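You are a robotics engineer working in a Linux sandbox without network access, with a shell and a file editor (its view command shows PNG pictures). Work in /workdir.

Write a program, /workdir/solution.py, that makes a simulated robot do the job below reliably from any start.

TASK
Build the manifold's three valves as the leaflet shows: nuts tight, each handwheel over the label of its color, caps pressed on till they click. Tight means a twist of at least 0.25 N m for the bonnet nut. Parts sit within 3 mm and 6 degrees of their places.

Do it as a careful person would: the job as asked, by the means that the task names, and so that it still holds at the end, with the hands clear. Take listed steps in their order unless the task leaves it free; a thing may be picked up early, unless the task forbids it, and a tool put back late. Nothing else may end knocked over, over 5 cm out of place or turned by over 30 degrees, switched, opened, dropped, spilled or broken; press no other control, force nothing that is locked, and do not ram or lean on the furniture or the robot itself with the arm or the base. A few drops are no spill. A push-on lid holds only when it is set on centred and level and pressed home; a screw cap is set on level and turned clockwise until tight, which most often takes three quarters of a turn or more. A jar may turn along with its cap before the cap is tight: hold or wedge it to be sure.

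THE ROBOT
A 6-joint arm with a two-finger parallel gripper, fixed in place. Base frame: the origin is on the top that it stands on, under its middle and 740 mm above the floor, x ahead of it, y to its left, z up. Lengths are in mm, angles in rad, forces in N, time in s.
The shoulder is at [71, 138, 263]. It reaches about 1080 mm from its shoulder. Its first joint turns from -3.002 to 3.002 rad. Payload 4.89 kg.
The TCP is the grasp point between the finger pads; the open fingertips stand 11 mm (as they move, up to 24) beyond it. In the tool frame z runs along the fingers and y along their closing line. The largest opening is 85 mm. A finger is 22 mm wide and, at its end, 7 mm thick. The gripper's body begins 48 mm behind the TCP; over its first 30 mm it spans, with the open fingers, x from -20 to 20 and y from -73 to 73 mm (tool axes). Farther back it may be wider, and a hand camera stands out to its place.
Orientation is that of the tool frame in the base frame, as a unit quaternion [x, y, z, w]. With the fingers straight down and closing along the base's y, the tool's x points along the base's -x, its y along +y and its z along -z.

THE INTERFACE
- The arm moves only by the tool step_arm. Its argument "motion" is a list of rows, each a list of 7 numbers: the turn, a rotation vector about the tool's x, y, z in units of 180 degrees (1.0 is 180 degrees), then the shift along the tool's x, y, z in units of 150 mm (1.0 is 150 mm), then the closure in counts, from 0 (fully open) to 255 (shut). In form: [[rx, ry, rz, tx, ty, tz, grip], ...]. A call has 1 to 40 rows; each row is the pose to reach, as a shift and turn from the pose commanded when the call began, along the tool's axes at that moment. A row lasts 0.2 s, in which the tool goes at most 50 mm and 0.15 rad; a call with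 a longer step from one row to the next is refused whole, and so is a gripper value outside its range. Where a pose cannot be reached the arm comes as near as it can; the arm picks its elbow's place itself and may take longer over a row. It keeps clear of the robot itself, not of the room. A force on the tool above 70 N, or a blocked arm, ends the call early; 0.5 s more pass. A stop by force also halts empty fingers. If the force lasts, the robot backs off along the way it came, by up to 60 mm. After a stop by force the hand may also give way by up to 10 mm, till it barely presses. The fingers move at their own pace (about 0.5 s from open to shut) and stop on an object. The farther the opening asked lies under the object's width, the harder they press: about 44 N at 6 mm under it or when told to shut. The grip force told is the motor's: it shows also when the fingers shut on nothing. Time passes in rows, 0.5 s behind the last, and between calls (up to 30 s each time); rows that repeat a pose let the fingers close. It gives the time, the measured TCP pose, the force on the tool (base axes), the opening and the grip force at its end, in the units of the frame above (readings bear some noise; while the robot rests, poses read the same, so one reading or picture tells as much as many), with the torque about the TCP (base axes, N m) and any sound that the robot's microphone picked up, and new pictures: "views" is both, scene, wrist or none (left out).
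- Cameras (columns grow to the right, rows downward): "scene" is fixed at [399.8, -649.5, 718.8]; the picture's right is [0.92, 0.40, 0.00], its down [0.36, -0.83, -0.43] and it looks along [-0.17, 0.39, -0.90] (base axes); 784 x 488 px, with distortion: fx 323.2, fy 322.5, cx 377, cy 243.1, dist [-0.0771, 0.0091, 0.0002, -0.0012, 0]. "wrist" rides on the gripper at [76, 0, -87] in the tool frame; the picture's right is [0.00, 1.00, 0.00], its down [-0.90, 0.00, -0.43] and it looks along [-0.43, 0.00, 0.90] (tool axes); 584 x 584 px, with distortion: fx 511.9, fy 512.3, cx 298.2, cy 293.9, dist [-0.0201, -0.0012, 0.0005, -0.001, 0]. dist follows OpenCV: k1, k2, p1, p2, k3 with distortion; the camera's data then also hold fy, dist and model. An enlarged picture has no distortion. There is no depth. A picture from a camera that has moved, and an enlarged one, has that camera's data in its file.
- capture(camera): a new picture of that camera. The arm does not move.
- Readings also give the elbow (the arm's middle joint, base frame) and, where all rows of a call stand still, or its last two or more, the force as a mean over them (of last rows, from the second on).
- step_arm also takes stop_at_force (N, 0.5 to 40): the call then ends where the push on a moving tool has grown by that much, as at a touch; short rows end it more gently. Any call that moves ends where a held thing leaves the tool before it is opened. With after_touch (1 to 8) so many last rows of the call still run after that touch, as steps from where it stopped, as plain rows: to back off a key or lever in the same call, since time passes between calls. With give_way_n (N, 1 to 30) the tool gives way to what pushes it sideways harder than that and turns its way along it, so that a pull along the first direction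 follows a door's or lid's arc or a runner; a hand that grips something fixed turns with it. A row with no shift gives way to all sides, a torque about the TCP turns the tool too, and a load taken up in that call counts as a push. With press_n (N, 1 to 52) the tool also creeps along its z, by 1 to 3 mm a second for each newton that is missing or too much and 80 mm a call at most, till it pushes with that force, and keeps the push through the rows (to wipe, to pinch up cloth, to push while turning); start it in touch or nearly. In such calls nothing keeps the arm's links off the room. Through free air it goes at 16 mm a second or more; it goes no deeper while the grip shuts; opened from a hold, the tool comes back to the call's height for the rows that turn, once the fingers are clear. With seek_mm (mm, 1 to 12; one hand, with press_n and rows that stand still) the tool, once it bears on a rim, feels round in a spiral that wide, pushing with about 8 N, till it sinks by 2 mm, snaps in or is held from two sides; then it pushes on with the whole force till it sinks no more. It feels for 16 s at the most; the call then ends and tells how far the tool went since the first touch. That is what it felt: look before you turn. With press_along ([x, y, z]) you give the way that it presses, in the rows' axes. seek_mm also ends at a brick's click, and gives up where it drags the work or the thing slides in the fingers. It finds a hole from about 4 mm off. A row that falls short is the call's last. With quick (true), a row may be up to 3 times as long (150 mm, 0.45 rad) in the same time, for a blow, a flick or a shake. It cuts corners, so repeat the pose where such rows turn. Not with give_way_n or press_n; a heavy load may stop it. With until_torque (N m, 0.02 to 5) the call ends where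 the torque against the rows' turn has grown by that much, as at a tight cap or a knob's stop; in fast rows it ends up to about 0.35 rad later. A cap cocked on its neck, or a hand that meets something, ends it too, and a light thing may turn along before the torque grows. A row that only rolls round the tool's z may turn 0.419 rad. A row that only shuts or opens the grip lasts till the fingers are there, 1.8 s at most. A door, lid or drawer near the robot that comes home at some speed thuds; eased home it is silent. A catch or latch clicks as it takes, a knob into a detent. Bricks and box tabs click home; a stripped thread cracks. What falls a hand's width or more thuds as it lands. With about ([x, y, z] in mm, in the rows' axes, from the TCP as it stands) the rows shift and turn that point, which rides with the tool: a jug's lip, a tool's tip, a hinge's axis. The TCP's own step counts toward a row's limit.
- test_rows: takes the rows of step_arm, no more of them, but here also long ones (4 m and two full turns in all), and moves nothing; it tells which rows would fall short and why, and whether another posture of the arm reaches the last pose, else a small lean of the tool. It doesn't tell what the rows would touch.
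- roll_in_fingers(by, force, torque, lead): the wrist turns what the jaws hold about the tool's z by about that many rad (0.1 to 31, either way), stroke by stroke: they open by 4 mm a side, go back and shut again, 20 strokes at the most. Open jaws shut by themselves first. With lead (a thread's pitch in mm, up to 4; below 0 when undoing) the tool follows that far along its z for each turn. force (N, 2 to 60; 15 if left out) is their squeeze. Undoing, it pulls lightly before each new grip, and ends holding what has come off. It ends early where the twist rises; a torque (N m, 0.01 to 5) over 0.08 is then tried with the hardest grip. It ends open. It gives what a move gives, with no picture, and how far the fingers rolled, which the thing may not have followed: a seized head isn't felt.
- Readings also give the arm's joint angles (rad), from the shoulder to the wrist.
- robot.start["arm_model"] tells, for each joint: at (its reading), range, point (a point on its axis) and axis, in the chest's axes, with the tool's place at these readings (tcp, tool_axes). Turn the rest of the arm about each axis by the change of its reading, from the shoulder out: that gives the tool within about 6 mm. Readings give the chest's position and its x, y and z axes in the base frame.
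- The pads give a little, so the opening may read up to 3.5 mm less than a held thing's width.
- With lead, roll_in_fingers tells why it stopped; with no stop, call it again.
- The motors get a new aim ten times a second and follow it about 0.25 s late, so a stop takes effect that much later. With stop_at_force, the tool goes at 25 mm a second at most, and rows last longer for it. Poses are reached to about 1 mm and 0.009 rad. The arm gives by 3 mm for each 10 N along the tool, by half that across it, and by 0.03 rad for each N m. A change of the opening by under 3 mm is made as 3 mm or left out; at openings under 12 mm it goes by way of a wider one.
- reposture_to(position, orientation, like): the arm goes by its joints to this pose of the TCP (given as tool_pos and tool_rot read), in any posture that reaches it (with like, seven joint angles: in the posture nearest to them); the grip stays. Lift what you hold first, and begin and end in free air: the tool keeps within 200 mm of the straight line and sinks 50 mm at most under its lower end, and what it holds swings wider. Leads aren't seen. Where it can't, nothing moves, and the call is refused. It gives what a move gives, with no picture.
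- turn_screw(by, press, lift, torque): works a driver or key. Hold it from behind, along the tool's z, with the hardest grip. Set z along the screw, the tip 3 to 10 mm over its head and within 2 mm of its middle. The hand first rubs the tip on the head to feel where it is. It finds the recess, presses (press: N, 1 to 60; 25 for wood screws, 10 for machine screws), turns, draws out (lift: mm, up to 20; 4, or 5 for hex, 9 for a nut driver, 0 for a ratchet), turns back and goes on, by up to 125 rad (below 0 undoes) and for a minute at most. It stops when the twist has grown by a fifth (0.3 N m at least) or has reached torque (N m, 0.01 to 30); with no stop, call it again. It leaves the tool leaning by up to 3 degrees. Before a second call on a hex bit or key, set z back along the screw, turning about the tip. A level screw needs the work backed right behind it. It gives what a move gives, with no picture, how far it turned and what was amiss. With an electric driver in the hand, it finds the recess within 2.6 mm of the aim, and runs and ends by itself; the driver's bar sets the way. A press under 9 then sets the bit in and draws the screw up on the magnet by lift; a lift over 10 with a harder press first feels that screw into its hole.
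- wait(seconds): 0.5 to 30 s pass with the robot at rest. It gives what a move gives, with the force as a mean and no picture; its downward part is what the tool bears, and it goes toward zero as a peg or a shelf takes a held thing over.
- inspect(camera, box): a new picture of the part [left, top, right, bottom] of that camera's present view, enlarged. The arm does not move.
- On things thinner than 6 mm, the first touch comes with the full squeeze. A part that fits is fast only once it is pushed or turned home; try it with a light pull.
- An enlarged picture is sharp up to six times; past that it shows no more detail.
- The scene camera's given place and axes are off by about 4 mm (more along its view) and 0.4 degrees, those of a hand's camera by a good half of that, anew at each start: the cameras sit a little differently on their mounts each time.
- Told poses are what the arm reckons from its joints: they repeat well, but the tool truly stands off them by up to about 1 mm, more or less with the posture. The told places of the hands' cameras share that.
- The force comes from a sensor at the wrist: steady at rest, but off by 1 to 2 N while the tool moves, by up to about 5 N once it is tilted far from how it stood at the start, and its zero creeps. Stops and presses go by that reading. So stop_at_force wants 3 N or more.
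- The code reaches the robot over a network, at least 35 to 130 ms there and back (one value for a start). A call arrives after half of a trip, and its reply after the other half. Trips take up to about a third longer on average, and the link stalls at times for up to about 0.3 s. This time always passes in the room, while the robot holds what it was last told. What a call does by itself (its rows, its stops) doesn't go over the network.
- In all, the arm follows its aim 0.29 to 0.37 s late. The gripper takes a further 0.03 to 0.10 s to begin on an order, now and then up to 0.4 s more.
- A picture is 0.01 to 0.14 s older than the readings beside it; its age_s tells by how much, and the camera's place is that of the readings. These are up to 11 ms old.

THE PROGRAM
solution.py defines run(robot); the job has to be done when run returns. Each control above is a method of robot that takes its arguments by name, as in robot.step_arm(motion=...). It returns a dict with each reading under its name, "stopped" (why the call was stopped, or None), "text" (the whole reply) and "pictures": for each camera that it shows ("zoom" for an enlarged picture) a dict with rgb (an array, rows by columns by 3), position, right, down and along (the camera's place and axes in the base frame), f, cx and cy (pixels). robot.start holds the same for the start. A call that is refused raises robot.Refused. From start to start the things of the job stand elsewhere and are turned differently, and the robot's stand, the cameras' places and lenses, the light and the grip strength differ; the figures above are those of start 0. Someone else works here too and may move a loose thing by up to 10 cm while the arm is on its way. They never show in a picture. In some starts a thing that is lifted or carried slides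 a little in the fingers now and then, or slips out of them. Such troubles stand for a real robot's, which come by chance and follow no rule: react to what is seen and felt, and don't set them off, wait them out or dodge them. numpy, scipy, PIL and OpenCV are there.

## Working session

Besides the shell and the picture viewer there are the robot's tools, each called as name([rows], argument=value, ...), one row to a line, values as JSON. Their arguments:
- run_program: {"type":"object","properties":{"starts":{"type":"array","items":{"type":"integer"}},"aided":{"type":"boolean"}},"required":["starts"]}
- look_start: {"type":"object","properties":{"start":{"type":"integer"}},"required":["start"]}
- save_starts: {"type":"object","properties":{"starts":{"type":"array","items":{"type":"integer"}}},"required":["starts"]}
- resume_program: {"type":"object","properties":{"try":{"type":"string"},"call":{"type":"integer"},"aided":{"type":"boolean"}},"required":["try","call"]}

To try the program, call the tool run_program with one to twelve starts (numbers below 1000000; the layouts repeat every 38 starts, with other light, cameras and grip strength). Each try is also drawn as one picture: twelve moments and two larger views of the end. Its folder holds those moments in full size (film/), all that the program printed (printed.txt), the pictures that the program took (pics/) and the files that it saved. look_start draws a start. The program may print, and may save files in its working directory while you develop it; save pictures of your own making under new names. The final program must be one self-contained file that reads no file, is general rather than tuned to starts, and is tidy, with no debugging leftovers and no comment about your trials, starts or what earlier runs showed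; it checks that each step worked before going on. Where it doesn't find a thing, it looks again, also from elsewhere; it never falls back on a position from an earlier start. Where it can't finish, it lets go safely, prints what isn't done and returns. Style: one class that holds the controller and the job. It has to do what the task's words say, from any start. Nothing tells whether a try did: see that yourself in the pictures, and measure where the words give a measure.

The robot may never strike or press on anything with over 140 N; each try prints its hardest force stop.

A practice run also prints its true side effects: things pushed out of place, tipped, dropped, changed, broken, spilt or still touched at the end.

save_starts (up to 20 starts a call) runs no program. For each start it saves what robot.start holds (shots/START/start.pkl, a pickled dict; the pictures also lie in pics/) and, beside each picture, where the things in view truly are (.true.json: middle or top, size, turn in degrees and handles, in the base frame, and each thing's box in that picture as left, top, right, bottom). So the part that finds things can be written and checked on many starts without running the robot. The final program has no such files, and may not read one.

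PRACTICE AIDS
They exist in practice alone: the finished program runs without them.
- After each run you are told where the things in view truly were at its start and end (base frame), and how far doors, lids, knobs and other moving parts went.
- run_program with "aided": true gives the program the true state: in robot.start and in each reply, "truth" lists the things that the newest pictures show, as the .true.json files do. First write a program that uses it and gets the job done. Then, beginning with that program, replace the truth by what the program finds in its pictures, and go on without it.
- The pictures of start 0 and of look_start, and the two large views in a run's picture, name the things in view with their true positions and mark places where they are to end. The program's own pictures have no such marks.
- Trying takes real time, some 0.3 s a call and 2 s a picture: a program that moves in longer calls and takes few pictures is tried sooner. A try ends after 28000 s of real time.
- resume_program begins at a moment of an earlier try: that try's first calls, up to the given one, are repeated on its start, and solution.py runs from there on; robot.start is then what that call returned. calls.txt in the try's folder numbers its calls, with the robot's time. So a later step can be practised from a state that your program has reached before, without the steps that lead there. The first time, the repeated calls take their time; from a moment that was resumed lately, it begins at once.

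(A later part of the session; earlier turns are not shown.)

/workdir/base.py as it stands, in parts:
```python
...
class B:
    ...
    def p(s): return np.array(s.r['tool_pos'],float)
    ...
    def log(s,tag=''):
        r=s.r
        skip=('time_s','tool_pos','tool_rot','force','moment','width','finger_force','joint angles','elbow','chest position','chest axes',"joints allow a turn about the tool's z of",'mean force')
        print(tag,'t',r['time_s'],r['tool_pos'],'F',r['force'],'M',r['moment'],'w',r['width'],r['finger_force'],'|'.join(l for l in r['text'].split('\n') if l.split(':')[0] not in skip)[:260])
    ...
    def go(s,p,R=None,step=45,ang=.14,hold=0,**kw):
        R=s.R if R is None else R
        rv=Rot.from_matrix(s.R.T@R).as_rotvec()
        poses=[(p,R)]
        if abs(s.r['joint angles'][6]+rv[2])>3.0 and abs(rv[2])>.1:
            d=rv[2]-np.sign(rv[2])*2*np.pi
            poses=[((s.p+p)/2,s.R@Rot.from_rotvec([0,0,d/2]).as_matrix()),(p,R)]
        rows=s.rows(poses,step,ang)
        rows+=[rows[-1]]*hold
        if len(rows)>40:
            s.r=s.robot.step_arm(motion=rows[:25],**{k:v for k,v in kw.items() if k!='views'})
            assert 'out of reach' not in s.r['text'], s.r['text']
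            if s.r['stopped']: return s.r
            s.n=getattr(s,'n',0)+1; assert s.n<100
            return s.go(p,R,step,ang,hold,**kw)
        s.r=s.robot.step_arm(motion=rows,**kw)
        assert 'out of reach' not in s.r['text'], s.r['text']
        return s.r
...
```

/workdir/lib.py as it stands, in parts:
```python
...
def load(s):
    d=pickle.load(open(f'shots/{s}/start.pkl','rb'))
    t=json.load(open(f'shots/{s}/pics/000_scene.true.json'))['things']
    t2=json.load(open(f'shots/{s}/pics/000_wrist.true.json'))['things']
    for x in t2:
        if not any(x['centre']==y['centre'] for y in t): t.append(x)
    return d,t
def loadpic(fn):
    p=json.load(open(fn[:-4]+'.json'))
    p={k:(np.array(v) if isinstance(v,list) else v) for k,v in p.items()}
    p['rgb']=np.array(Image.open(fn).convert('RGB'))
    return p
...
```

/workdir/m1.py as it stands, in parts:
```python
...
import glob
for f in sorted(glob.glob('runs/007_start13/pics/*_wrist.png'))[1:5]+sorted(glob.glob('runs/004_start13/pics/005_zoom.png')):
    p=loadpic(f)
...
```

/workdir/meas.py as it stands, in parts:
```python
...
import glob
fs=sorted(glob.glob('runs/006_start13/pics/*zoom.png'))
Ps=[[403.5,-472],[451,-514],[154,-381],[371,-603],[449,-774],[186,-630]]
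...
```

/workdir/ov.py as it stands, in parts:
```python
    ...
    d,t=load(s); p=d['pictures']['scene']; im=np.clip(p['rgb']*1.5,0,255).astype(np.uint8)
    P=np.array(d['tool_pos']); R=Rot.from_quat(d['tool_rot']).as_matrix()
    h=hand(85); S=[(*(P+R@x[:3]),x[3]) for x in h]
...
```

```bash
cd /workdir; cat > src/a_head.py <<'E'
"""Builds the manifold's three valves in the leaflet's order.

Lengths are in mm, angles in rad, forces in N. A pose is a 4 x 4 matrix in the base frame.
"""
from itertools import permutations, product
from types import SimpleNamespace as Record

import cv2
import numpy as np
from scipy.optimize import least_squares
from scipy.spatial.transform import Rotation

UP = np.array([0.0, 0.0, 1.0])
COLOURS = ("red", "green", "blue")

# The manifold, in its own frame: origin on the bench under the middle neck, x along the pipe.
PITCH = 93.0
NECK_TOP = 84.0
LABEL_Y, LABEL_Z = -44.0, 14.0

# radius, height: the part's outline.  width: what the pads close on.  hold: height of the fingertips
# over the part's foot.  entry, seat: height of its foot where it first meets the valve and at home.
SHAPES = {
    "cartridge": Record(radius=13.0, height=64.0, width=16.0, hold=23.0, entry=84.0, seat=66.0),
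    "nut": Record(radius=19.5, height=16.0, width=39.0, hold=2.0, entry=130.0, seat=81.0),
    "cover": Record(radius=24.5, height=22.0, width=48.5, hold=3.0, entry=130.0, seat=74.0),
    "wheel": Record(radius=27.5, height=16.0, width=53.0, hold=2.0, entry=130.0, seat=106.0),
    "cap": Record(radius=9.0, height=16.0, width=18.0, hold=2.0, entry=130.0, seat=122.0),
}

# How far the fingertips stand beyond the TCP, by opening.
TIP_REACH = ([0, 16, 32, 42, 52, 65, 85], [24.0, 23.9, 23.1, 22.0, 20.4, 17.4, 10.6])
CAMERA_AT = np.array([76.0, 0.0, -87.0])
CAMERA_AXES = Rotation.from_euler("ZX", [np.pi / 2, -0.4435]).as_matrix()


class ValveBuilder:
    """The controller and the job."""

    def __init__(self, robot):
        self.robot = robot
        self.reading = robot.start
        self.opening = 85.0
        self.measure_arm(robot.start["arm_model"], robot.start["chest position"])
        self.camera_error = np.zeros(6)
        self.wood = {}
        self.frame = None
        self.valves = []
        self.parts = []
        self.furniture = []
        self.held = None

    # ------------------------------------------------------------------ geometry

    @staticmethod
    def make_pose(position, axes=np.eye(3)):
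        pose = np.zeros(np.broadcast_shapes(np.shape(position)[:-1], np.shape(axes)[:-2]) + (4, 4))
        pose[..., :3, :3], pose[..., :3, 3], pose[..., 3, 3] = axes, position, 1.0
        return pose

    @staticmethod
    def turn(axis, angle):
        return Rotation.from_euler(axis, angle).as_matrix()

    @staticmethod
    def apply(pose, points):
        return np.asarray(points, float) @ pose[:3, :3].T + pose[:3, 3]

    @staticmethod
    def shifted(pose, shift):
        pose = pose.copy()
        pose[..., :3, 3] += shift
        return pose

    def tool_axes(self, yaw, lean=0.0):
        """Fingers down with the camera toward yaw; a positive lean points them to the camera's side."""
        return self.turn("z", yaw) @ np.diag([1.0, -1.0, -1.0]) @ self.turn("y", lean)

    def on_manifold(self, x, y, z=0.0):
        return self.apply(self.frame, np.stack(np.broadcast_arrays(x, y, z), -1))

    def in_manifold_frame(self, points):
        return self.apply(np.linalg.inv(self.frame), points)
E
cat > src/b_arm.py <<'E'

    # ------------------------------------------------------------------ arm model

    def measure_arm(self, model, chest):
        base, _, _, elbow, wrist1, wrist2, wrist3 = np.array(model["point"]) + chest
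        across = np.array(model["axis"][1])
        self.base = base
        self.upper_arm = np.linalg.norm(np.cross(elbow - base, across))
        self.forearm = np.linalg.norm(np.cross(wrist1 - elbow, across))
        self.side_offset = (wrist2 - base) @ across
        self.wrist_link = np.linalg.norm(wrist3 - wrist2)
        self.hand_length = np.linalg.norm(np.array(model["tcp"]) + chest - wrist3)
        self.longest = self.upper_arm + self.forearm - 8.0

    @staticmethod
    def arm_plane(azimuth):
        cos, sin, zero = np.cos(azimuth), np.sin(azimuth), np.zeros_like(azimuth)
        return np.stack([cos, sin, zero], -1), np.stack([-sin, cos, zero], -1)

    def posture(self, pose):
        """Pose to [azimuth, wrist radius, wrist height, pitch, side lean, roll].

        Straight lines in these numbers stay within reach and within the wrist's range.
        """
        x, z = pose[..., :3, 0], pose[..., :3, 2]
        wrist = pose[..., :3, 3] - self.hand_length * z - self.base
        radius = np.maximum(np.hypot(wrist[..., 0], wrist[..., 1]), self.side_offset)
        azimuth = np.arctan2(wrist[..., 1], wrist[..., 0]) - np.arcsin(self.side_offset / radius)
        out, across = self.arm_plane(azimuth)
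        pitch = np.arctan2((z * out).sum(-1), -z[..., 2])
        link = np.cos(pitch)[..., None] * out + np.sin(pitch)[..., None] * UP
        wrist = wrist - self.wrist_link * link
        roll = np.arctan2(-(np.cross(link, x) * z).sum(-1), -(link * x).sum(-1))
        lean = np.arcsin(np.clip((z * across).sum(-1), -1, 1))
        return np.stack([azimuth, (wrist * out).sum(-1), wrist[..., 2], pitch, lean, roll], -1)

    def links(self, posture):
        """The tool's pose and the arm's joint points for postures."""
        _, radius, height, pitch, lean, roll = np.moveaxis(posture[..., None], -2, 0)
        out, across = self.arm_plane(posture[..., 0])
        link = np.cos(pitch) * out + np.sin(pitch) * UP
        z = np.cos(lean) * (np.sin(pitch) * out - np.cos(pitch) * UP) + np.sin(lean) * across
        x = -np.cos(roll) * link - np.sin(roll) * np.cross(z, link)
        wrist1 = self.base + radius * out + height * UP
        wrist2 = wrist1 + self.side_offset * across
        tcp = wrist2 + self.wrist_link * link + self.hand_length * z
        span = np.maximum(np.hypot(radius, height), 1.0)
        rise = np.arctan2(height, radius) + np.arccos(np.clip(
            (self.upper_arm ** 2 + span ** 2 - self.forearm ** 2) / (2 * self.upper_arm * span), -1, 1))
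        elbow = self.base + self.upper_arm * (np.cos(rise) * out + np.sin(rise) * UP)
        pose = self.make_pose(tcp, np.stack([x, np.cross(z, x), z], -1))
        return Record(pose=pose, elbow=elbow, wrist1=wrist1, wrist2=wrist2, link=link, across=across)

    def in_reach(self, posture):
        span = np.hypot(posture[..., 1], posture[..., 2])
        return ((span < self.longest) & (span > 135) & (posture[..., 1] > 40)
                & (np.abs(posture[..., 0]) < 2.9) & (np.abs(posture[..., 5]) < 2.97))

    @staticmethod
    def tip_reach(opening):
        return float(np.interp(opening, *TIP_REACH))

    def hand_spheres(self, opening):
        """The hand as spheres [x, y, z, radius] in the tool frame; the first twelve are the fingertips."""
        tip, half = self.tip_reach(opening), opening / 2
        sides = (-1, 1)
        spheres = [(x, s * (half + 3.5), tip - z, 4.5) for s in sides for x in (-7, 0, 7) for z in (4.5, 12)]
        spheres += [(x, s * (half + 8), tip - z, 8) for s in sides for x in (-4, 4) for z in (24, 36)]
        spheres += [(x, s * (half + 17), tip - 52, 15) for s in sides for x in (-6, 6)]
        spheres += [(0, s * (opening / 8 + 44), -66, 21) for s in sides]
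        spheres += [(0, 0, -z, 44) for z in (92, 125, 160, 200, 242, 265)]
        spheres += [(85, 0, -102, 28), (52, 0, -125, 16)]
        if self.held is not None:
            shape = SHAPES[self.held.kind]
            rim = self.circle(shape.radius - 8, 4.0, 8)
            spheres += [(*point, 8) for point in self.apply(self.held.in_hand, rim)]
        return np.array(spheres, float)

    @staticmethod
    def circle(radius, height, count):
        angle = np.linspace(0, 2 * np.pi, count, endpoint=False)
        return np.stack([radius * np.cos(angle), radius * np.sin(angle), np.full(count, height)], -1)

    def block(self, centre, half, rounding=0.0, axes=np.eye(3)):
        """An obstacle: a box whose upright edges are grown by a rounding."""
        return Record(pose=self.make_pose(centre, axes), half=np.array(half, float), rounding=rounding)

    def column(self, foot, radius, height):
        return self.block([foot[0], foot[1], height / 2], [0, 0, height / 2], radius)

    @staticmethod
    def distance(points, block):
        local = np.abs((points - block.pose[:3, 3]) @ block.pose[:3, :3]) - block.half
        flat = np.linalg.norm(np.maximum(local[..., :2], 0), axis=-1)
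        flat += np.minimum(local[..., :2].max(-1), 0) - block.rounding
        both = np.stack([flat, local[..., 2]], -1)
        return np.linalg.norm(np.maximum(both, 0), axis=-1) + np.minimum(both.max(-1), 0)

    def obstacles(self, ignore=()):
        blocks = [self.block([10, -42, 88], [138, 170, 14]), self.column([0, 0], 100, 80),
                  self.column(self.base, 72, 335), self.column([-81, -178], 40, 1000)] + self.furniture
        for valve in self.valves:
            if not any(valve is other for other in ignore):
                blocks += [self.column(valve.neck, radius, top) for radius, top in valve.outline]
        for part in self.parts:
            if part is not self.held and not any(part is other for other in ignore):
                blocks += self.outline(part)
        return blocks

    def outline(self, part):
        shape = SHAPES[part.kind]
        centre = self.apply(part.pose, [0, 0, shape.height / 2])
        return [self.block(centre, [0, 0, shape.height / 2], shape.radius, part.pose[:3, :3])]

    def clearance(self, postures, opening, ignore=()):
        """The least gap between the arm and anything known, for each posture."""
        arm, hand = self.links(postures), self.hand_spheres(opening)
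        axes, tcp = arm.pose[..., :3, :3], arm.pose[..., None, :3, 3]
        hand_points = hand[:, :3] @ np.swapaxes(axes, -1, -2) + tcp
        arm_points = [arm.wrist1 + (arm.elbow - arm.wrist1) * part for part in (0.0, 0.15, 0.3, 0.5)]
        arm_points += [arm.wrist1 + offset * arm.across for offset in (-25, 45, 90)]
        arm_points += [arm.wrist2 + offset * arm.link for offset in (-15, 45)]
        points = np.concatenate([hand_points, np.stack(arm_points, -2)], -2)
        radii = np.r_[hand[:, 3], np.full(len(arm_points), 46.0)]
        body = slice(20, 34)
        gap = (points[..., body, 2] - radii[body]).min(-1)
        for part in (0.0, 0.12, 0.25, 0.4, 0.6):
            centre = self.base + (arm.elbow - self.base) * part + 140 * arm.across
            gaps = np.linalg.norm(points - centre[..., None, :], axis=-1) - radii - (68 if part == 0 else 52)
            gap = np.minimum(gap, gaps.min(-1))
        for block in self.obstacles(ignore):
            gap = np.minimum(gap, (self.distance(points, block) - radii).min(-1))
        return np.where(self.in_reach(postures), gap, -1000.0)

    # ------------------------------------------------------------------ motion

    @property
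    def pose(self):
        return self.make_pose(self.reading["tool_pos"], Rotation.from_quat(self.reading["tool_rot"]).as_matrix())

    def rows(self, poses, start):
        local = np.linalg.inv(start) @ np.array(poses)
        turns = Rotation.from_matrix(local[:, :3, :3]).as_rotvec() / np.pi
        closure = np.full((len(local), 1), np.clip(255 * (1 - self.opening / 85), 0, 255))
        return np.hstack([turns, local[:, :3, 3] / 150, closure]).tolist()

    def send(self, poses, start, **options):
        """Moves through the poses; says whether the move ran to its end."""
        self.reading = self.robot.step_arm(motion=self.rows(poses, start), **options)
        return not self.reading["stopped"] and "out of reach" not in self.reading["text"]

    def steps(self, start, goal, step=45.0):
        turn = Rotation.from_matrix(start[:3, :3].T @ goal[:3, :3]).as_rotvec()
        shift = goal[:3, 3] - start[:3, 3]
        count = int(np.ceil(max(np.linalg.norm(shift) / step, np.linalg.norm(turn) / 0.13, 1)))
        part = np.arange(1, count + 1)[:, None] / count
        return list(self.make_pose(start[:3, 3] + part * shift,
                                   start[:3, :3] @ Rotation.from_rotvec(part * turn).as_matrix()))

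    def line(self, goal, step=45.0, rest=0, **options):
        start = self.pose
        step = max(step, np.linalg.norm(goal[:3, 3] - start[:3, 3]) / 36)
        return self.send(self.steps(start, goal, step) + [goal] * rest, start, **options)

    def nudge(self, shift, **options):
        return self.line(self.shifted(self.pose, shift), **options)

    def jaws(self, opening, rest=0):
        self.opening = float(np.clip(opening, 0, 85))
        self.line(self.pose, rest=rest)

    def raised(self, posture, height, pull_in):
        posture = posture.copy()
        posture[2] += max(0.0, height - self.links(posture).pose[2, 3])
        posture[1] = min(max(posture[1] - pull_in, min(posture[1], 330.0)),
                         np.sqrt(max((self.longest - 1) ** 2 - posture[2] ** 2, 0.0)))
        return posture

    def sample(self, corners, spacing):
        """Postures along straight legs, so close that no step is longer than that part of a row."""
        path = []
        for a, b in zip(corners, corners[1:]):
            poses = self.links(np.linspace(a, b, 21)).pose
            moves = np.linalg.inv(poses[:-1]) @ poses[1:]
            shift = np.linalg.norm(moves[:, :3, 3], axis=1).max() / 46
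            turn = Rotation.from_matrix(moves[:, :3, :3]).magnitude().max() / 0.138
            count = int(np.ceil(20 * max(shift, turn) / spacing - 0.01))
            path += list(np.linspace(a, b, count + 1)[1:])
        return np.array(path or [corners[-1]])

    def routes(self, start, goal):
        """Ways from one pose to another that touch nothing known, the best first."""
        a, b = self.posture(start), self.posture(goal)
        low = 0.0
        if np.linalg.norm((goal - start)[:2, 3]) > 25:
            hand = self.hand_spheres(self.opening)
            tallest = max([self.top_of(part) for part in self.parts if part is not self.held], default=0)
            low = max(tallest, 25.0) + 12 + (hand[:, 2] + hand[:, 3]).max()
        choices = []
        for height, pull_in in product((0, 130, 165, 200, 250, 320, 400), (0, 120)):
            height = max(height, low)
            corners = [a, self.raised(a, height, pull_in), self.raised(b, height, pull_in), b]
            path = self.sample(corners, 0.4)
            gaps = self.clearance(path, self.opening)
            floor = min(0.0, self.clearance(np.array([a, b]), self.opening).min() - 1)
            if gaps.min() > floor or (gaps[3:].min() > 0 and gaps.min() < -999):
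                cost = (np.clip(22 - gaps, 0, 30) ** 2).sum() / 10 + len(path) + 0.05 * (height + pull_in)
                choices.append((cost, corners))
        return [corners for _, corners in sorted(choices, key=lambda choice: choice[0])]

    def top_of(self, part):
        shape = SHAPES[part.kind]
        return shape.height if abs(part.pose[2, 2]) > 0.9 else 2 * shape.radius

    def would_reach(self, poses):
        reply = self.robot.test_rows(motion=self.rows(poses, self.pose))
        return "short" not in reply["text"]

    def travel(self, goal, then=(), **options):
        """Goes to the goal by a free way, from where the poses in `then` can be reached; says if it did."""
        for corners in self.routes(self.pose, goal)[:3]:
            sketch = list(self.links(self.sample(corners, 4.0)).pose)
            if not self.would_reach(sketch[-38:] + list(then)):
                continue
            poses = list(self.links(self.sample(corners, 1.0)).pose)
            poses += [goal] * (1 if options else 0)
            start = self.pose
            while len(poses) > 20:
                if not self.send(poses[:18], start):
                    return False
                start, poses = poses[17], poses[18:]
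            return self.send(poses, start, **options)
        return False
E
cat > src/c_cam.py <<'E'

    # ------------------------------------------------------------------ pictures

    def shot(self, picture, camera="wrist"):
        """A picture with its camera model; the wrist camera's known mounting error is taken out."""
        told = self.make_pose(picture["position"], np.stack([picture[k] for k in ("right", "down", "along")], -1))
        told[:3, :3] = Rotation.from_matrix(told[:3, :3]).as_matrix()
        lens = np.array([[picture["f"], 0, picture["cx"]], [0, picture.get("fy", picture["f"]), picture["cy"]],
                         [0, 0, 1.0]])
        shot = Record(camera=camera, told=told, pose=told, lens=lens, rgb=picture["rgb"].astype(np.float32),
                      dist=np.array(picture.get("dist", np.zeros(5)), float), tones=None,
                      opening=self.reading["width"])
        if camera == "wrist":
            shot.pose = self.corrected(told, self.camera_error)
            shot.tool = told @ np.linalg.inv(self.make_pose(CAMERA_AT, CAMERA_AXES))
        return shot

    def corrected(self, told, error):
        return told @ self.make_pose(error[:3], Rotation.from_rotvec(error[3:]).as_matrix())

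    def view(self):
        """The wrist camera's picture from where the arm stands."""
        picture = self.reading.get("pictures", {}).get("wrist")
        if picture is None:
            picture = self.robot.capture(camera="wrist")["pictures"]["wrist"]
        return self.shot(picture)

    def close_up(self, point, radius):
        """An enlarged wrist picture of a ball round that point."""
        model = self.shot(self.robot.start["pictures"]["wrist"])
        model.pose = self.corrected(self.pose @ self.make_pose(CAMERA_AT, CAMERA_AXES), self.camera_error)
        size = model.rgb.shape[0]
        half = np.clip(radius * model.lens[0, 0] / np.linalg.norm(point - model.pose[:3, 3]), 49, size / 2)
        u, v = np.clip(self.project(model, point), half, size - half)
        box = [int(u - half), int(v - half), int(u + half), int(v + half)]
        return self.shot(self.robot.inspect(camera="wrist", box=box)["pictures"]["zoom"])

    @staticmethod
    def project(shot, points, pose=None):
        pose = shot.pose if pose is None else pose
        local = (np.asarray(points, float) - pose[:3, 3]) @ pose[:3, :3]
        x, y = np.moveaxis(local[..., :2] / np.maximum(local[..., 2:], 1.0), -1, 0)
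        k1, k2, p1, p2, k3 = shot.dist
        r2 = np.minimum(x * x + y * y, 3.0)
        gain = 1 + r2 * (k1 + r2 * (k2 + r2 * k3))
        x, y = x * gain + 2 * p1 * x * y + p2 * (r2 + 2 * x * x), y * gain + p1 * (r2 + 2 * y * y) + 2 * p2 * x * y
        return np.stack([x, y], -1) * np.diag(shot.lens)[:2] + shot.lens[:2, 2]

    @staticmethod
    def at_height(shot, pixels, height):
        flat = cv2.undistortPoints(np.asarray(pixels, float).reshape(-1, 1, 2), shot.lens, shot.dist)[:, 0]
        rays = np.c_[flat, np.ones(len(flat))] @ shot.pose[:3, :3].T
        return shot.pose[:3, 3] + rays * (height - shot.pose[2, 3]) / np.minimum(rays[:, 2:], -0.05)

    def lookup(self, shot, image, points):
        """The image's values where the points show; NaN outside the picture."""
        pixels = self.project(shot, points).astype(np.float32)
        flat = pixels.reshape(-1, 2)
        grid = np.resize(flat, (-(-len(flat) // 1000), 1000, 2))
        values = cv2.remap(image, grid, None, cv2.INTER_LINEAR, borderValue=(np.nan,) * 4)
        return values.reshape(-1, *image.shape[2:])[:len(flat)].reshape(pixels.shape[:-1] + image.shape[2:])

    def tones(self, shot):
        """Per-pixel likeness (0 to 1) to the materials on the bench, judged against the bench's wood."""
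        if shot.tones is None:
            level = np.log(cv2.GaussianBlur(shot.rgb, (0, 0), 0.8) + 5.0)
            warm, cool = level[..., 0] - level[..., 1], level[..., 2] - level[..., 1]
            woody = (warm > 0.03) & (warm < 0.55) & (cool < -0.1) & (cool > -0.75) & (level[..., 1] > 3.2)
            if woody.mean() > 0.25 or shot.camera not in self.wood:
                self.wood[shot.camera] = [np.median(channel[woody]) for channel in (warm, cool, level[..., 1])]
            warm, cool, light = [a - b for a, b in zip((warm, cool, level[..., 1]), self.wood[shot.camera])]
            ramp = self.ramp
            shot.tones = {
                "red": ramp(warm, 0.3, 0.5) * ramp(cool, -0.1, 0.1),
                "green": ramp(-warm, 0.5, 0.7) * ramp(-cool, -0.55, -0.35),
                "blue": ramp(cool, 0.6, 0.8) * ramp(-warm, 0.45, 0.6),
                "brass": ramp(-cool, 0.15, 0.35) * ramp(warm, -0.25, -0.15),
            }
            shot.warm, shot.cool, shot.light = warm, cool, light
        return shot.tones

    @staticmethod
    def ramp(values, low, high):
        return np.clip((values - low) / (high - low), 0, 1).astype(np.float32)

    # ------------------------------------------------------------------ finding the manifold

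    def label_blobs(self, shot):
        blobs = []
        for colour in COLOURS:
            mask = cv2.morphologyEx((self.tones(shot)[colour] > 0.5).astype(np.uint8), cv2.MORPH_CLOSE, np.ones((3, 3)))
            for contour in cv2.findContours(mask, cv2.RETR_EXTERNAL, cv2.CHAIN_APPROX_SIMPLE)[0]:
                if len(contour) >= 4:
                    points = self.at_height(shot, contour[:, 0], LABEL_Z)[:, :2]
                    centre, size, _ = cv2.minAreaRect(points.astype(np.float32))
                    if 22 < max(size) < 100 and 5 < min(size) < 42:
                        blobs.append(np.array(centre))
        return blobs

    def match_manifold(self, shot):
        """The best row of three labels with a brass pipe behind it: (score, frame, colours)."""
        tones = self.tones(shot)
        patch = np.array(list(product(np.linspace(-32, 32, 9), (-9, 9), [LABEL_Z]))) + [0, LABEL_Y, 0]
        labels = np.array([patch + [x, 0, 0] for x in (-PITCH, 0, PITCH)])
        pipe = np.array(list(product(np.linspace(-130, 130, 27), (-6, 0, 6), [45])))
        best = (0.0, None, None)
        for a, b in permutations(self.label_blobs(shot), 2):
            length = np.linalg.norm(b - a)
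            for first, second in ((-1, 1), (-1, 0), (0, 1)):
                if abs(length - (second - first) * PITCH) > 22:
                    continue
                frame = self.make_pose([0, 0, 0], self.turn("z", np.arctan2(*(b - a)[::-1])))
                frame[:2, 3] = (a + b) / 2 - self.apply(frame, [(first + second) * PITCH / 2, LABEL_Y, 0])[:2]
                seen = {colour: np.nan_to_num(self.lookup(shot, tones[colour], self.apply(frame, labels))).mean(1)
                        for colour in COLOURS}
                brass = np.nan_to_num(self.lookup(shot, tones["brass"], self.apply(frame, pipe))).mean()
                for order in permutations(COLOURS):
                    score = np.mean([seen[colour][i] for i, colour in enumerate(order)]) * min(1.0, brass / 0.6)
                    if score > best[0]:
                        best = (score, frame, order)
        return best

    def look_down_at(self, point, height):
        """Takes a wrist picture that has the point near its middle; None if the arm can't get there."""
        offset = point[:2] - self.base[:2]
        azimuth, radius = np.arctan2(offset[1], offset[0]), np.linalg.norm(offset)
        yaw, lean, drop = np.array(list(product(np.radians(np.arange(-180, 180, 20)),
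                                                np.radians([0, 12, 25]), (0, 40)))).T
        axes = self.tool_axes(azimuth + np.pi + yaw, lean)
        sight = axes @ CAMERA_AXES[:, 2]
        lift = height - drop + (axes @ CAMERA_AT)[:, 2]
        camera = np.r_[point[:2], 0.0] + sight * (lift / sight[:, 2])[:, None]
        poses = self.make_pose(camera - axes @ CAMERA_AT, axes)
        postures = self.posture(poses)
        gaps = self.clearance(postures, self.opening)
        turning = np.abs(postures[:, 5] - self.posture(self.pose)[5])
        cost = np.clip(50 - gaps, 0, None) + 6 * turning + 6 * np.abs(yaw) - 25 * lean + 0.5 * drop
        for index in [i for i in np.argsort(cost) if gaps[i] > 10][:4]:
            if self.travel(poses[index], views="wrist"):
                return self.view()
        return None

    def find_manifold(self):
        score, frame, _ = self.match_manifold(self.shot(self.robot.start["pictures"]["scene"], "scene"))
        hints = [frame[:3, 3]] if score > 0.25 else []
        facing = self.posture(self.pose)[0]
        sweep = sorted(np.radians(np.arange(-90, 91, 36)), key=lambda azimuth: abs(azimuth - facing))
        hints += [self.base + self.apply(self.make_pose([0, 0, 0], self.turn("z", a)), [480, 0, 0]) for a in sweep]
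        for hint in hints:
            for _ in range(2):
                shot = self.look_down_at(hint, 380)
                if shot is None:
                    break
                score, frame, colours = self.match_manifold(shot)
                if score > 0.7:
                    self.set_manifold(frame, colours)
                    return shot
                if score < 0.25:
                    break
                hint = frame[:3, 3]
        raise RuntimeError("the manifold was not found")

    def set_manifold(self, frame, colours):
        self.frame = frame
        self.valves = [Record(colour=colour, neck=self.on_manifold(x, 0, NECK_TOP), outline=[(19, NECK_TOP)], done=[])
                       for x, colour in zip((-PITCH, 0, PITCH), colours)]
        axes = frame[:3, :3]
        self.furniture = [self.block(self.on_manifold(0, 0, 7), [160, 62, 7], 0, axes),
                          self.block(self.on_manifold(5, 0, 32), [168, 22, 32], 0, axes),
                          self.block(self.on_manifold(0, 22, 28), [PITCH + 8, 22, 28], 0, axes)]
E
cat > src/dev.py <<'E'

import time as _time, pickle as _pickle
class Guard:
    def __init__(s,robot,calls=1500,secs=3000,log=True):
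        s._r=robot; s._n=calls; s._t=_time.time()+secs; s._i=0; s._log=open('log.txt','w'); s.truth=None
    def __getattr__(s,k):
        v=getattr(s._r,k)
        if k in('start','Refused'): return v
        def f(**kw):
            s._n-=1; s._i+=1
            if s._n<0 or _time.time()>s._t: raise SystemExit('budget')
            r=v(**kw)
            skip=('time_s','tool_pos','tool_rot','force','moment','width','finger_force','joint angles','elbow','chest position','chest axes',"joints allow a turn about the tool's z of",'mean force')
            a={x:(len(y) if x=='motion' else y) for x,y in kw.items()}
            s._log.write('%d %s %s %s %s\n'%(s._i,k,a,' '.join(str(r[x]) for x in ('time_s','tool_pos','force','moment','width','finger_force') if x in r),'|'.join(l for l in r['text'].split('\n') if l.split(':')[0] not in skip)[:300])); s._log.flush()
            if r.get('truth') is not None and r.get('pictures'):
                s.truth=r['truth']
                with open('truth.pkl','ab') as o: _pickle.dump((s._i,r['truth']),o)
            return r
        return f
    def note(s,*a):
        s._log.write('# '+' '.join(str(np.round(x,2).tolist()) if isinstance(x,(np.ndarray,float)) else str(x) for x in a)+'\n'); s._log.flush()
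E
cat > t1.py <<'E'
import importlib,sys,numpy as np
exec(''.join(open('src/'+f).read() for f in ('a_head.py','b_arm.py','c_cam.py')))
from lib import load
import pickle
res=pickle.load(open('lay.pkl','rb'))
class R: pass
for s in range(28):
    d,t=load(s); r=R(); r.start=d; b=ValveBuilder(r)
    if s==0:
        print(b.upper_arm,b.forearm,b.side_offset,b.wrist_link,b.hand_length,b.posture(b.pose),d['joint angles'],abs(b.links(b.posture(b.pose)).pose-b.pose).max(),b.links(b.posture(b.pose)).elbow)
        print(b.shot(d['pictures']['wrist']).tool.round(4))
        T=b.make_pose([383.0,-437.3,67.0],Rotation.from_quat([0.456,0.791,-0.205,0.353]).as_matrix()); print(b.posture(T),'[-1.255, 0.848, 0.0, 2.412, 4.089, 1.417, -0.141]',abs(b.links(b.posture(T)).pose-T).max(),b.clearance(b.posture(T)[None],85))
    sc,f,o=b.match_manifold(b.shot(d['pictures']['scene'],'scene'))
    tl=b.shot(d['pictures']['wrist']).tool
    print(s,round(sc,2),None if f is None else (f[:2,3].round(),round(np.degrees(np.arctan2(f[1,0],f[0,0])))),o,(np.linalg.inv(b.pose)@tl)[:3,3].round(1),Rotation.from_matrix((np.linalg.inv(b.pose)@tl)[:3,:3]).as_rotvec().round(3))
E
python3 t1.py
```

```text
425.0842738350027 391.9654906129172 134.01024 141.41916418929932 142.0 [-7.70614162e-02  4.09499029e+02  2.31600000e+02  0.00000000e+00
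  0.00000000e+00 -7.70614162e-02] [-0.077, 0.164, 0.0, 1.632, 1.796, 1.571, -0.077] 0.0 [125.66710055  -4.96271918 683.06662256]
[[-1.000000e+00  0.000000e+00  0.000000e+00  6.210018e+02]
 [ 0.000000e+00  1.000000e+00  2.100000e-03  9.167730e+01]
 [-0.000000e+00  2.100000e-03 -1.000000e+00  3.520017e+02]
 [ 0.000000e+00  0.000000e+00  0.000000e+00  1.000000e+00]]
[-1.21780723e+00  3.22692702e+02 -2.06127605e+02  8.33756521e-01
  1.25469106e-01 -1.16286800e-01] [-1.255, 0.848, 0.0, 2.412, 4.089, 1.417, -0.141] 5.684341886080802e-14 [43.67158343]
0 0.7 (array([ 192., -543.]), 135) ('blue', 'red', 'green') [-1.3  0.4  0.7] [-0.002 -0.     0.   ]
1 0.61 (array([ 194., -547.]), 134) ('blue', 'red', 'green') [-1.3  0.9  0.5] [-0.    -0.001 -0.   ]
2 0.81 (array([ 189., -620.]), 135) ('blue', 'red', 'green') [-0.6 -0.5  0.5] [0.001 0.    0.   ]
3 0.6 (array([ 152., -514.]), 135) ('blue', 'red', 'green') [-1.2  0.9  0.6] [-0.001 -0.001 -0.001]
4 0.54 (array([ 189., -541.]), 135) ('blue', 'red', 'green') [-1.1 -0.2  0.2] [-0.001 -0.001  0.001]
5 0.65 (array([ 188., -548.]), 135) ('blue', 'red', 'green') [-0.7 -0.9  0.4] [ 0.001 -0.001  0.001]
6 0.53 (array([ 119., -549.]), 135) ('blue', 'red', 'green') [-0.8  0.4  0.5] [-0.001 -0.002  0.001]
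7 0.66 (array([ 157., -577.]), 135) ('blue', 'red', 'green') [ 0.3 -0.1  0.5] [-0.    -0.002 -0.   ]
8 0.6 (array([ 193., -615.]), 135) ('blue', 'red', 'green') [ 0.3 -0.1  0.4] [-0.    -0.001  0.001]
9 0.64 (array([ 189., -549.]), 135) ('blue', 'red', 'green') [-0.3  1.   0.5] [ 0.    -0.004  0.002]
10 0.86 (array([309., 579.]), -90) ('blue', 'red', 'green') [0.7 0.4 0.6] [-0.     0.001  0.   ]
11 0.38 (array([ 130., -540.]), 135) ('blue', 'red', 'green') [ 0.7 -0.1  0.6] [ 0.001  0.001 -0.002]
12 0.57 (array([ 191., -616.]), 135) ('blue', 'red', 'green') [0.  1.  0.8] [-0.    -0.001  0.   ]
13 0.88 (array([ 193., -620.]), 135) ('blue', 'red', 'green') [-1.2 -1.1  0.8] [ 0.001 -0.002  0.   ]
14 0.47 (array([ 472., -303.]), 180) ('blue', 'red', 'green') [ 0.1 -0.5  0.4] [-0.    -0.002  0.   ]
15 0.88 (array([ 162., -510.]), 135) ('blue', 'red', 'green') [-0.7  0.8  0.6] [-0.001 -0.001 -0.001]
16 0.37 (array([ 377., -305.]), -180) ('red', 'green', 'blue') [-0.9  0.9  0.6] [ 0.001 -0.001 -0.   ]
17 0.81 (array([ 160., -500.]), 135) ('blue', 'red', 'green') [-1.2 -1.1  0.6] [ 0.001 -0.002 -0.   ]
18 0.81 (array([  97., -510.]), 135) ('blue', 'red', 'green') [0.5 0.1 0.6] [ 0.    -0.002 -0.001]
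19 0.24 (array([  99., -388.]), 135) ('red', 'green', 'blue') [0.3 0.6 0.6] [-0.002 -0.002 -0.001]
20 0.85 (array([ 191., -551.]), 135) ('blue', 'red', 'green') [-1.3 -0.1  0.2] [-0.    -0.001 -0.001]
21 0.57 (array([  71., -517.]), 135) ('blue', 'red', 'green') [-1.1  0.3  0.5] [-0.002 -0.     0.   ]
22 0.98 (array([ 195., -543.]), 135) ('blue', 'red', 'green') [-0.1 -0.9  0.1] [-0.001 -0.002  0.   ]
23 0.38 (array([ 424., -297.]), 180) ('blue', 'red', 'green') [-1.  -1.2  0.7] [ 0.001 -0.002  0.001]
24 0.56 (array([ 193., -547.]), 135) ('blue', 'red', 'green') [0.4 0.4 0.3] [-0.001 -0.002  0.001]
25 0.93 (array([ 158., -590.]), 135) ('blue', 'red', 'green') [-0.   0.8  0.6] [ 0.001 -0.002 -0.001]
26 0.07 (array([309., -81.]), 107) ('red', 'blue', 'green') [-0.7  0.9  0.5] [-0.    -0.002 -0.001]
27 0.0 None None [-0.7  0.4  0.4] [-0.    -0.001  0.003]
```

```bash
cd /workdir; python3 - <<'E'
s=open('src/b_arm.py').read()
s=s.replace('''        across = np.array(model["axis"][1])
''','''        across, roll_axis = np.array(model["axis"][1]), np.array(model["axis"][6])
        wrist3 = wrist3 + roll_axis * ((wrist2 - wrist3) @ roll_axis)
''')
open('src/b_arm.py','w').write(s)
from lib import *
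import glob,re
from scipy.spatial.transform import Rotation as Rot
for run,sel in (('007_start13',lambda L:L[-8:]),('006_start13',lambda L:L)):
  L=sel([l for l in open(f'runs/{run}/printed.txt') if ' t ' in l])
  fs=sorted(glob.glob(f'runs/{run}/pics/*_wrist.png'))[1:]
  for l,f in zip(L,fs):
    a=re.findall(r'\[[^\]]*\]',l); P=np.array(eval(a[0])); R=Rot.from_quat(eval(a[1])).as_matrix(); p=loadpic(f)
    C=np.stack([p['right'],p['down'],p['along']],1)
    print((R.T@(p['position']-P)).round(1),Rot.from_matrix(R.T@C).as_euler('ZXY').round(4))
E
python3 t1.py | head -8
```

```text
[ 74.8  -0.8 -86.3] [ 1.5707e+00 -4.4470e-01  7.0000e-04]
[ 75.2   1.  -86.4] [ 1.5721e+00 -4.4480e-01  1.2000e-03]
[ 76.9   0.4 -86.5] [ 1.5711e+00 -4.4400e-01 -6.0000e-04]
[ 76.   -1.1 -86.5] [ 1.5714e+00 -4.4390e-01 -1.0000e-04]
[ 74.4  -0.4 -86.2] [ 1.5726e+00 -4.4440e-01 -6.0000e-04]
[ 75.1   1.  -86. ] [ 1.5717e+00 -4.4590e-01  2.0000e-04]
[ 76.8   0.6 -86.2] [ 1.5706 -0.4451  0.0017]
[ 76.1  -1.  -86.5] [ 1.5724 -0.4436  0.    ]
[ 75.5  -0.2 -85.7] [ 1.5709e+00 -4.4260e-01  6.0000e-04]
[ 75.5   0.8 -85.5] [ 1.5708e+00 -4.4460e-01 -6.0000e-04]
[ 76.3   0.9 -86.5] [ 1.5712e+00 -4.4540e-01  4.0000e-04]
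[ 75.6   0.7 -86. ] [ 1.5717 -0.4448  0.    ]
[ 75.4   0.7 -85.9] [ 1.5717e+00 -4.4500e-01 -5.0000e-04]
[ 76.1   1.3 -86.1] [ 1.5717e+00 -4.4510e-01  5.0000e-04]
425.0842738350027 391.9654906129172 134.01024 100.0076401311891 241.98926041315283 [-7.70614162e-02  4.50910553e+02  3.31589260e+02  0.00000000e+00
  0.00000000e+00 -7.70614162e-02] [-0.077, 0.164, 0.0, 1.632, 1.796, 1.571, -0.077] 1.1368683772161603e-13 [128.81684495  -5.20592456 682.55975045]
[[-1.000000e+00  0.000000e+00  0.000000e+00  6.210018e+02]
 [ 0.000000e+00  1.000000e+00  2.100000e-03  9.167730e+01]
 [-0.000000e+00  2.100000e-03 -1.000000e+00  3.520017e+02]
 [ 0.000000e+00  0.000000e+00  0.000000e+00  1.000000e+00]]
[-1.25439561e+00  2.72139476e+02 -1.08557433e+02  8.30309403e-01
  1.52520367e-01 -1.41163645e-01] [-1.255, 0.848, 0.0, 2.412, 4.089, 1.417, -0.141] 5.684341886080802e-14 [24.18435516]
```

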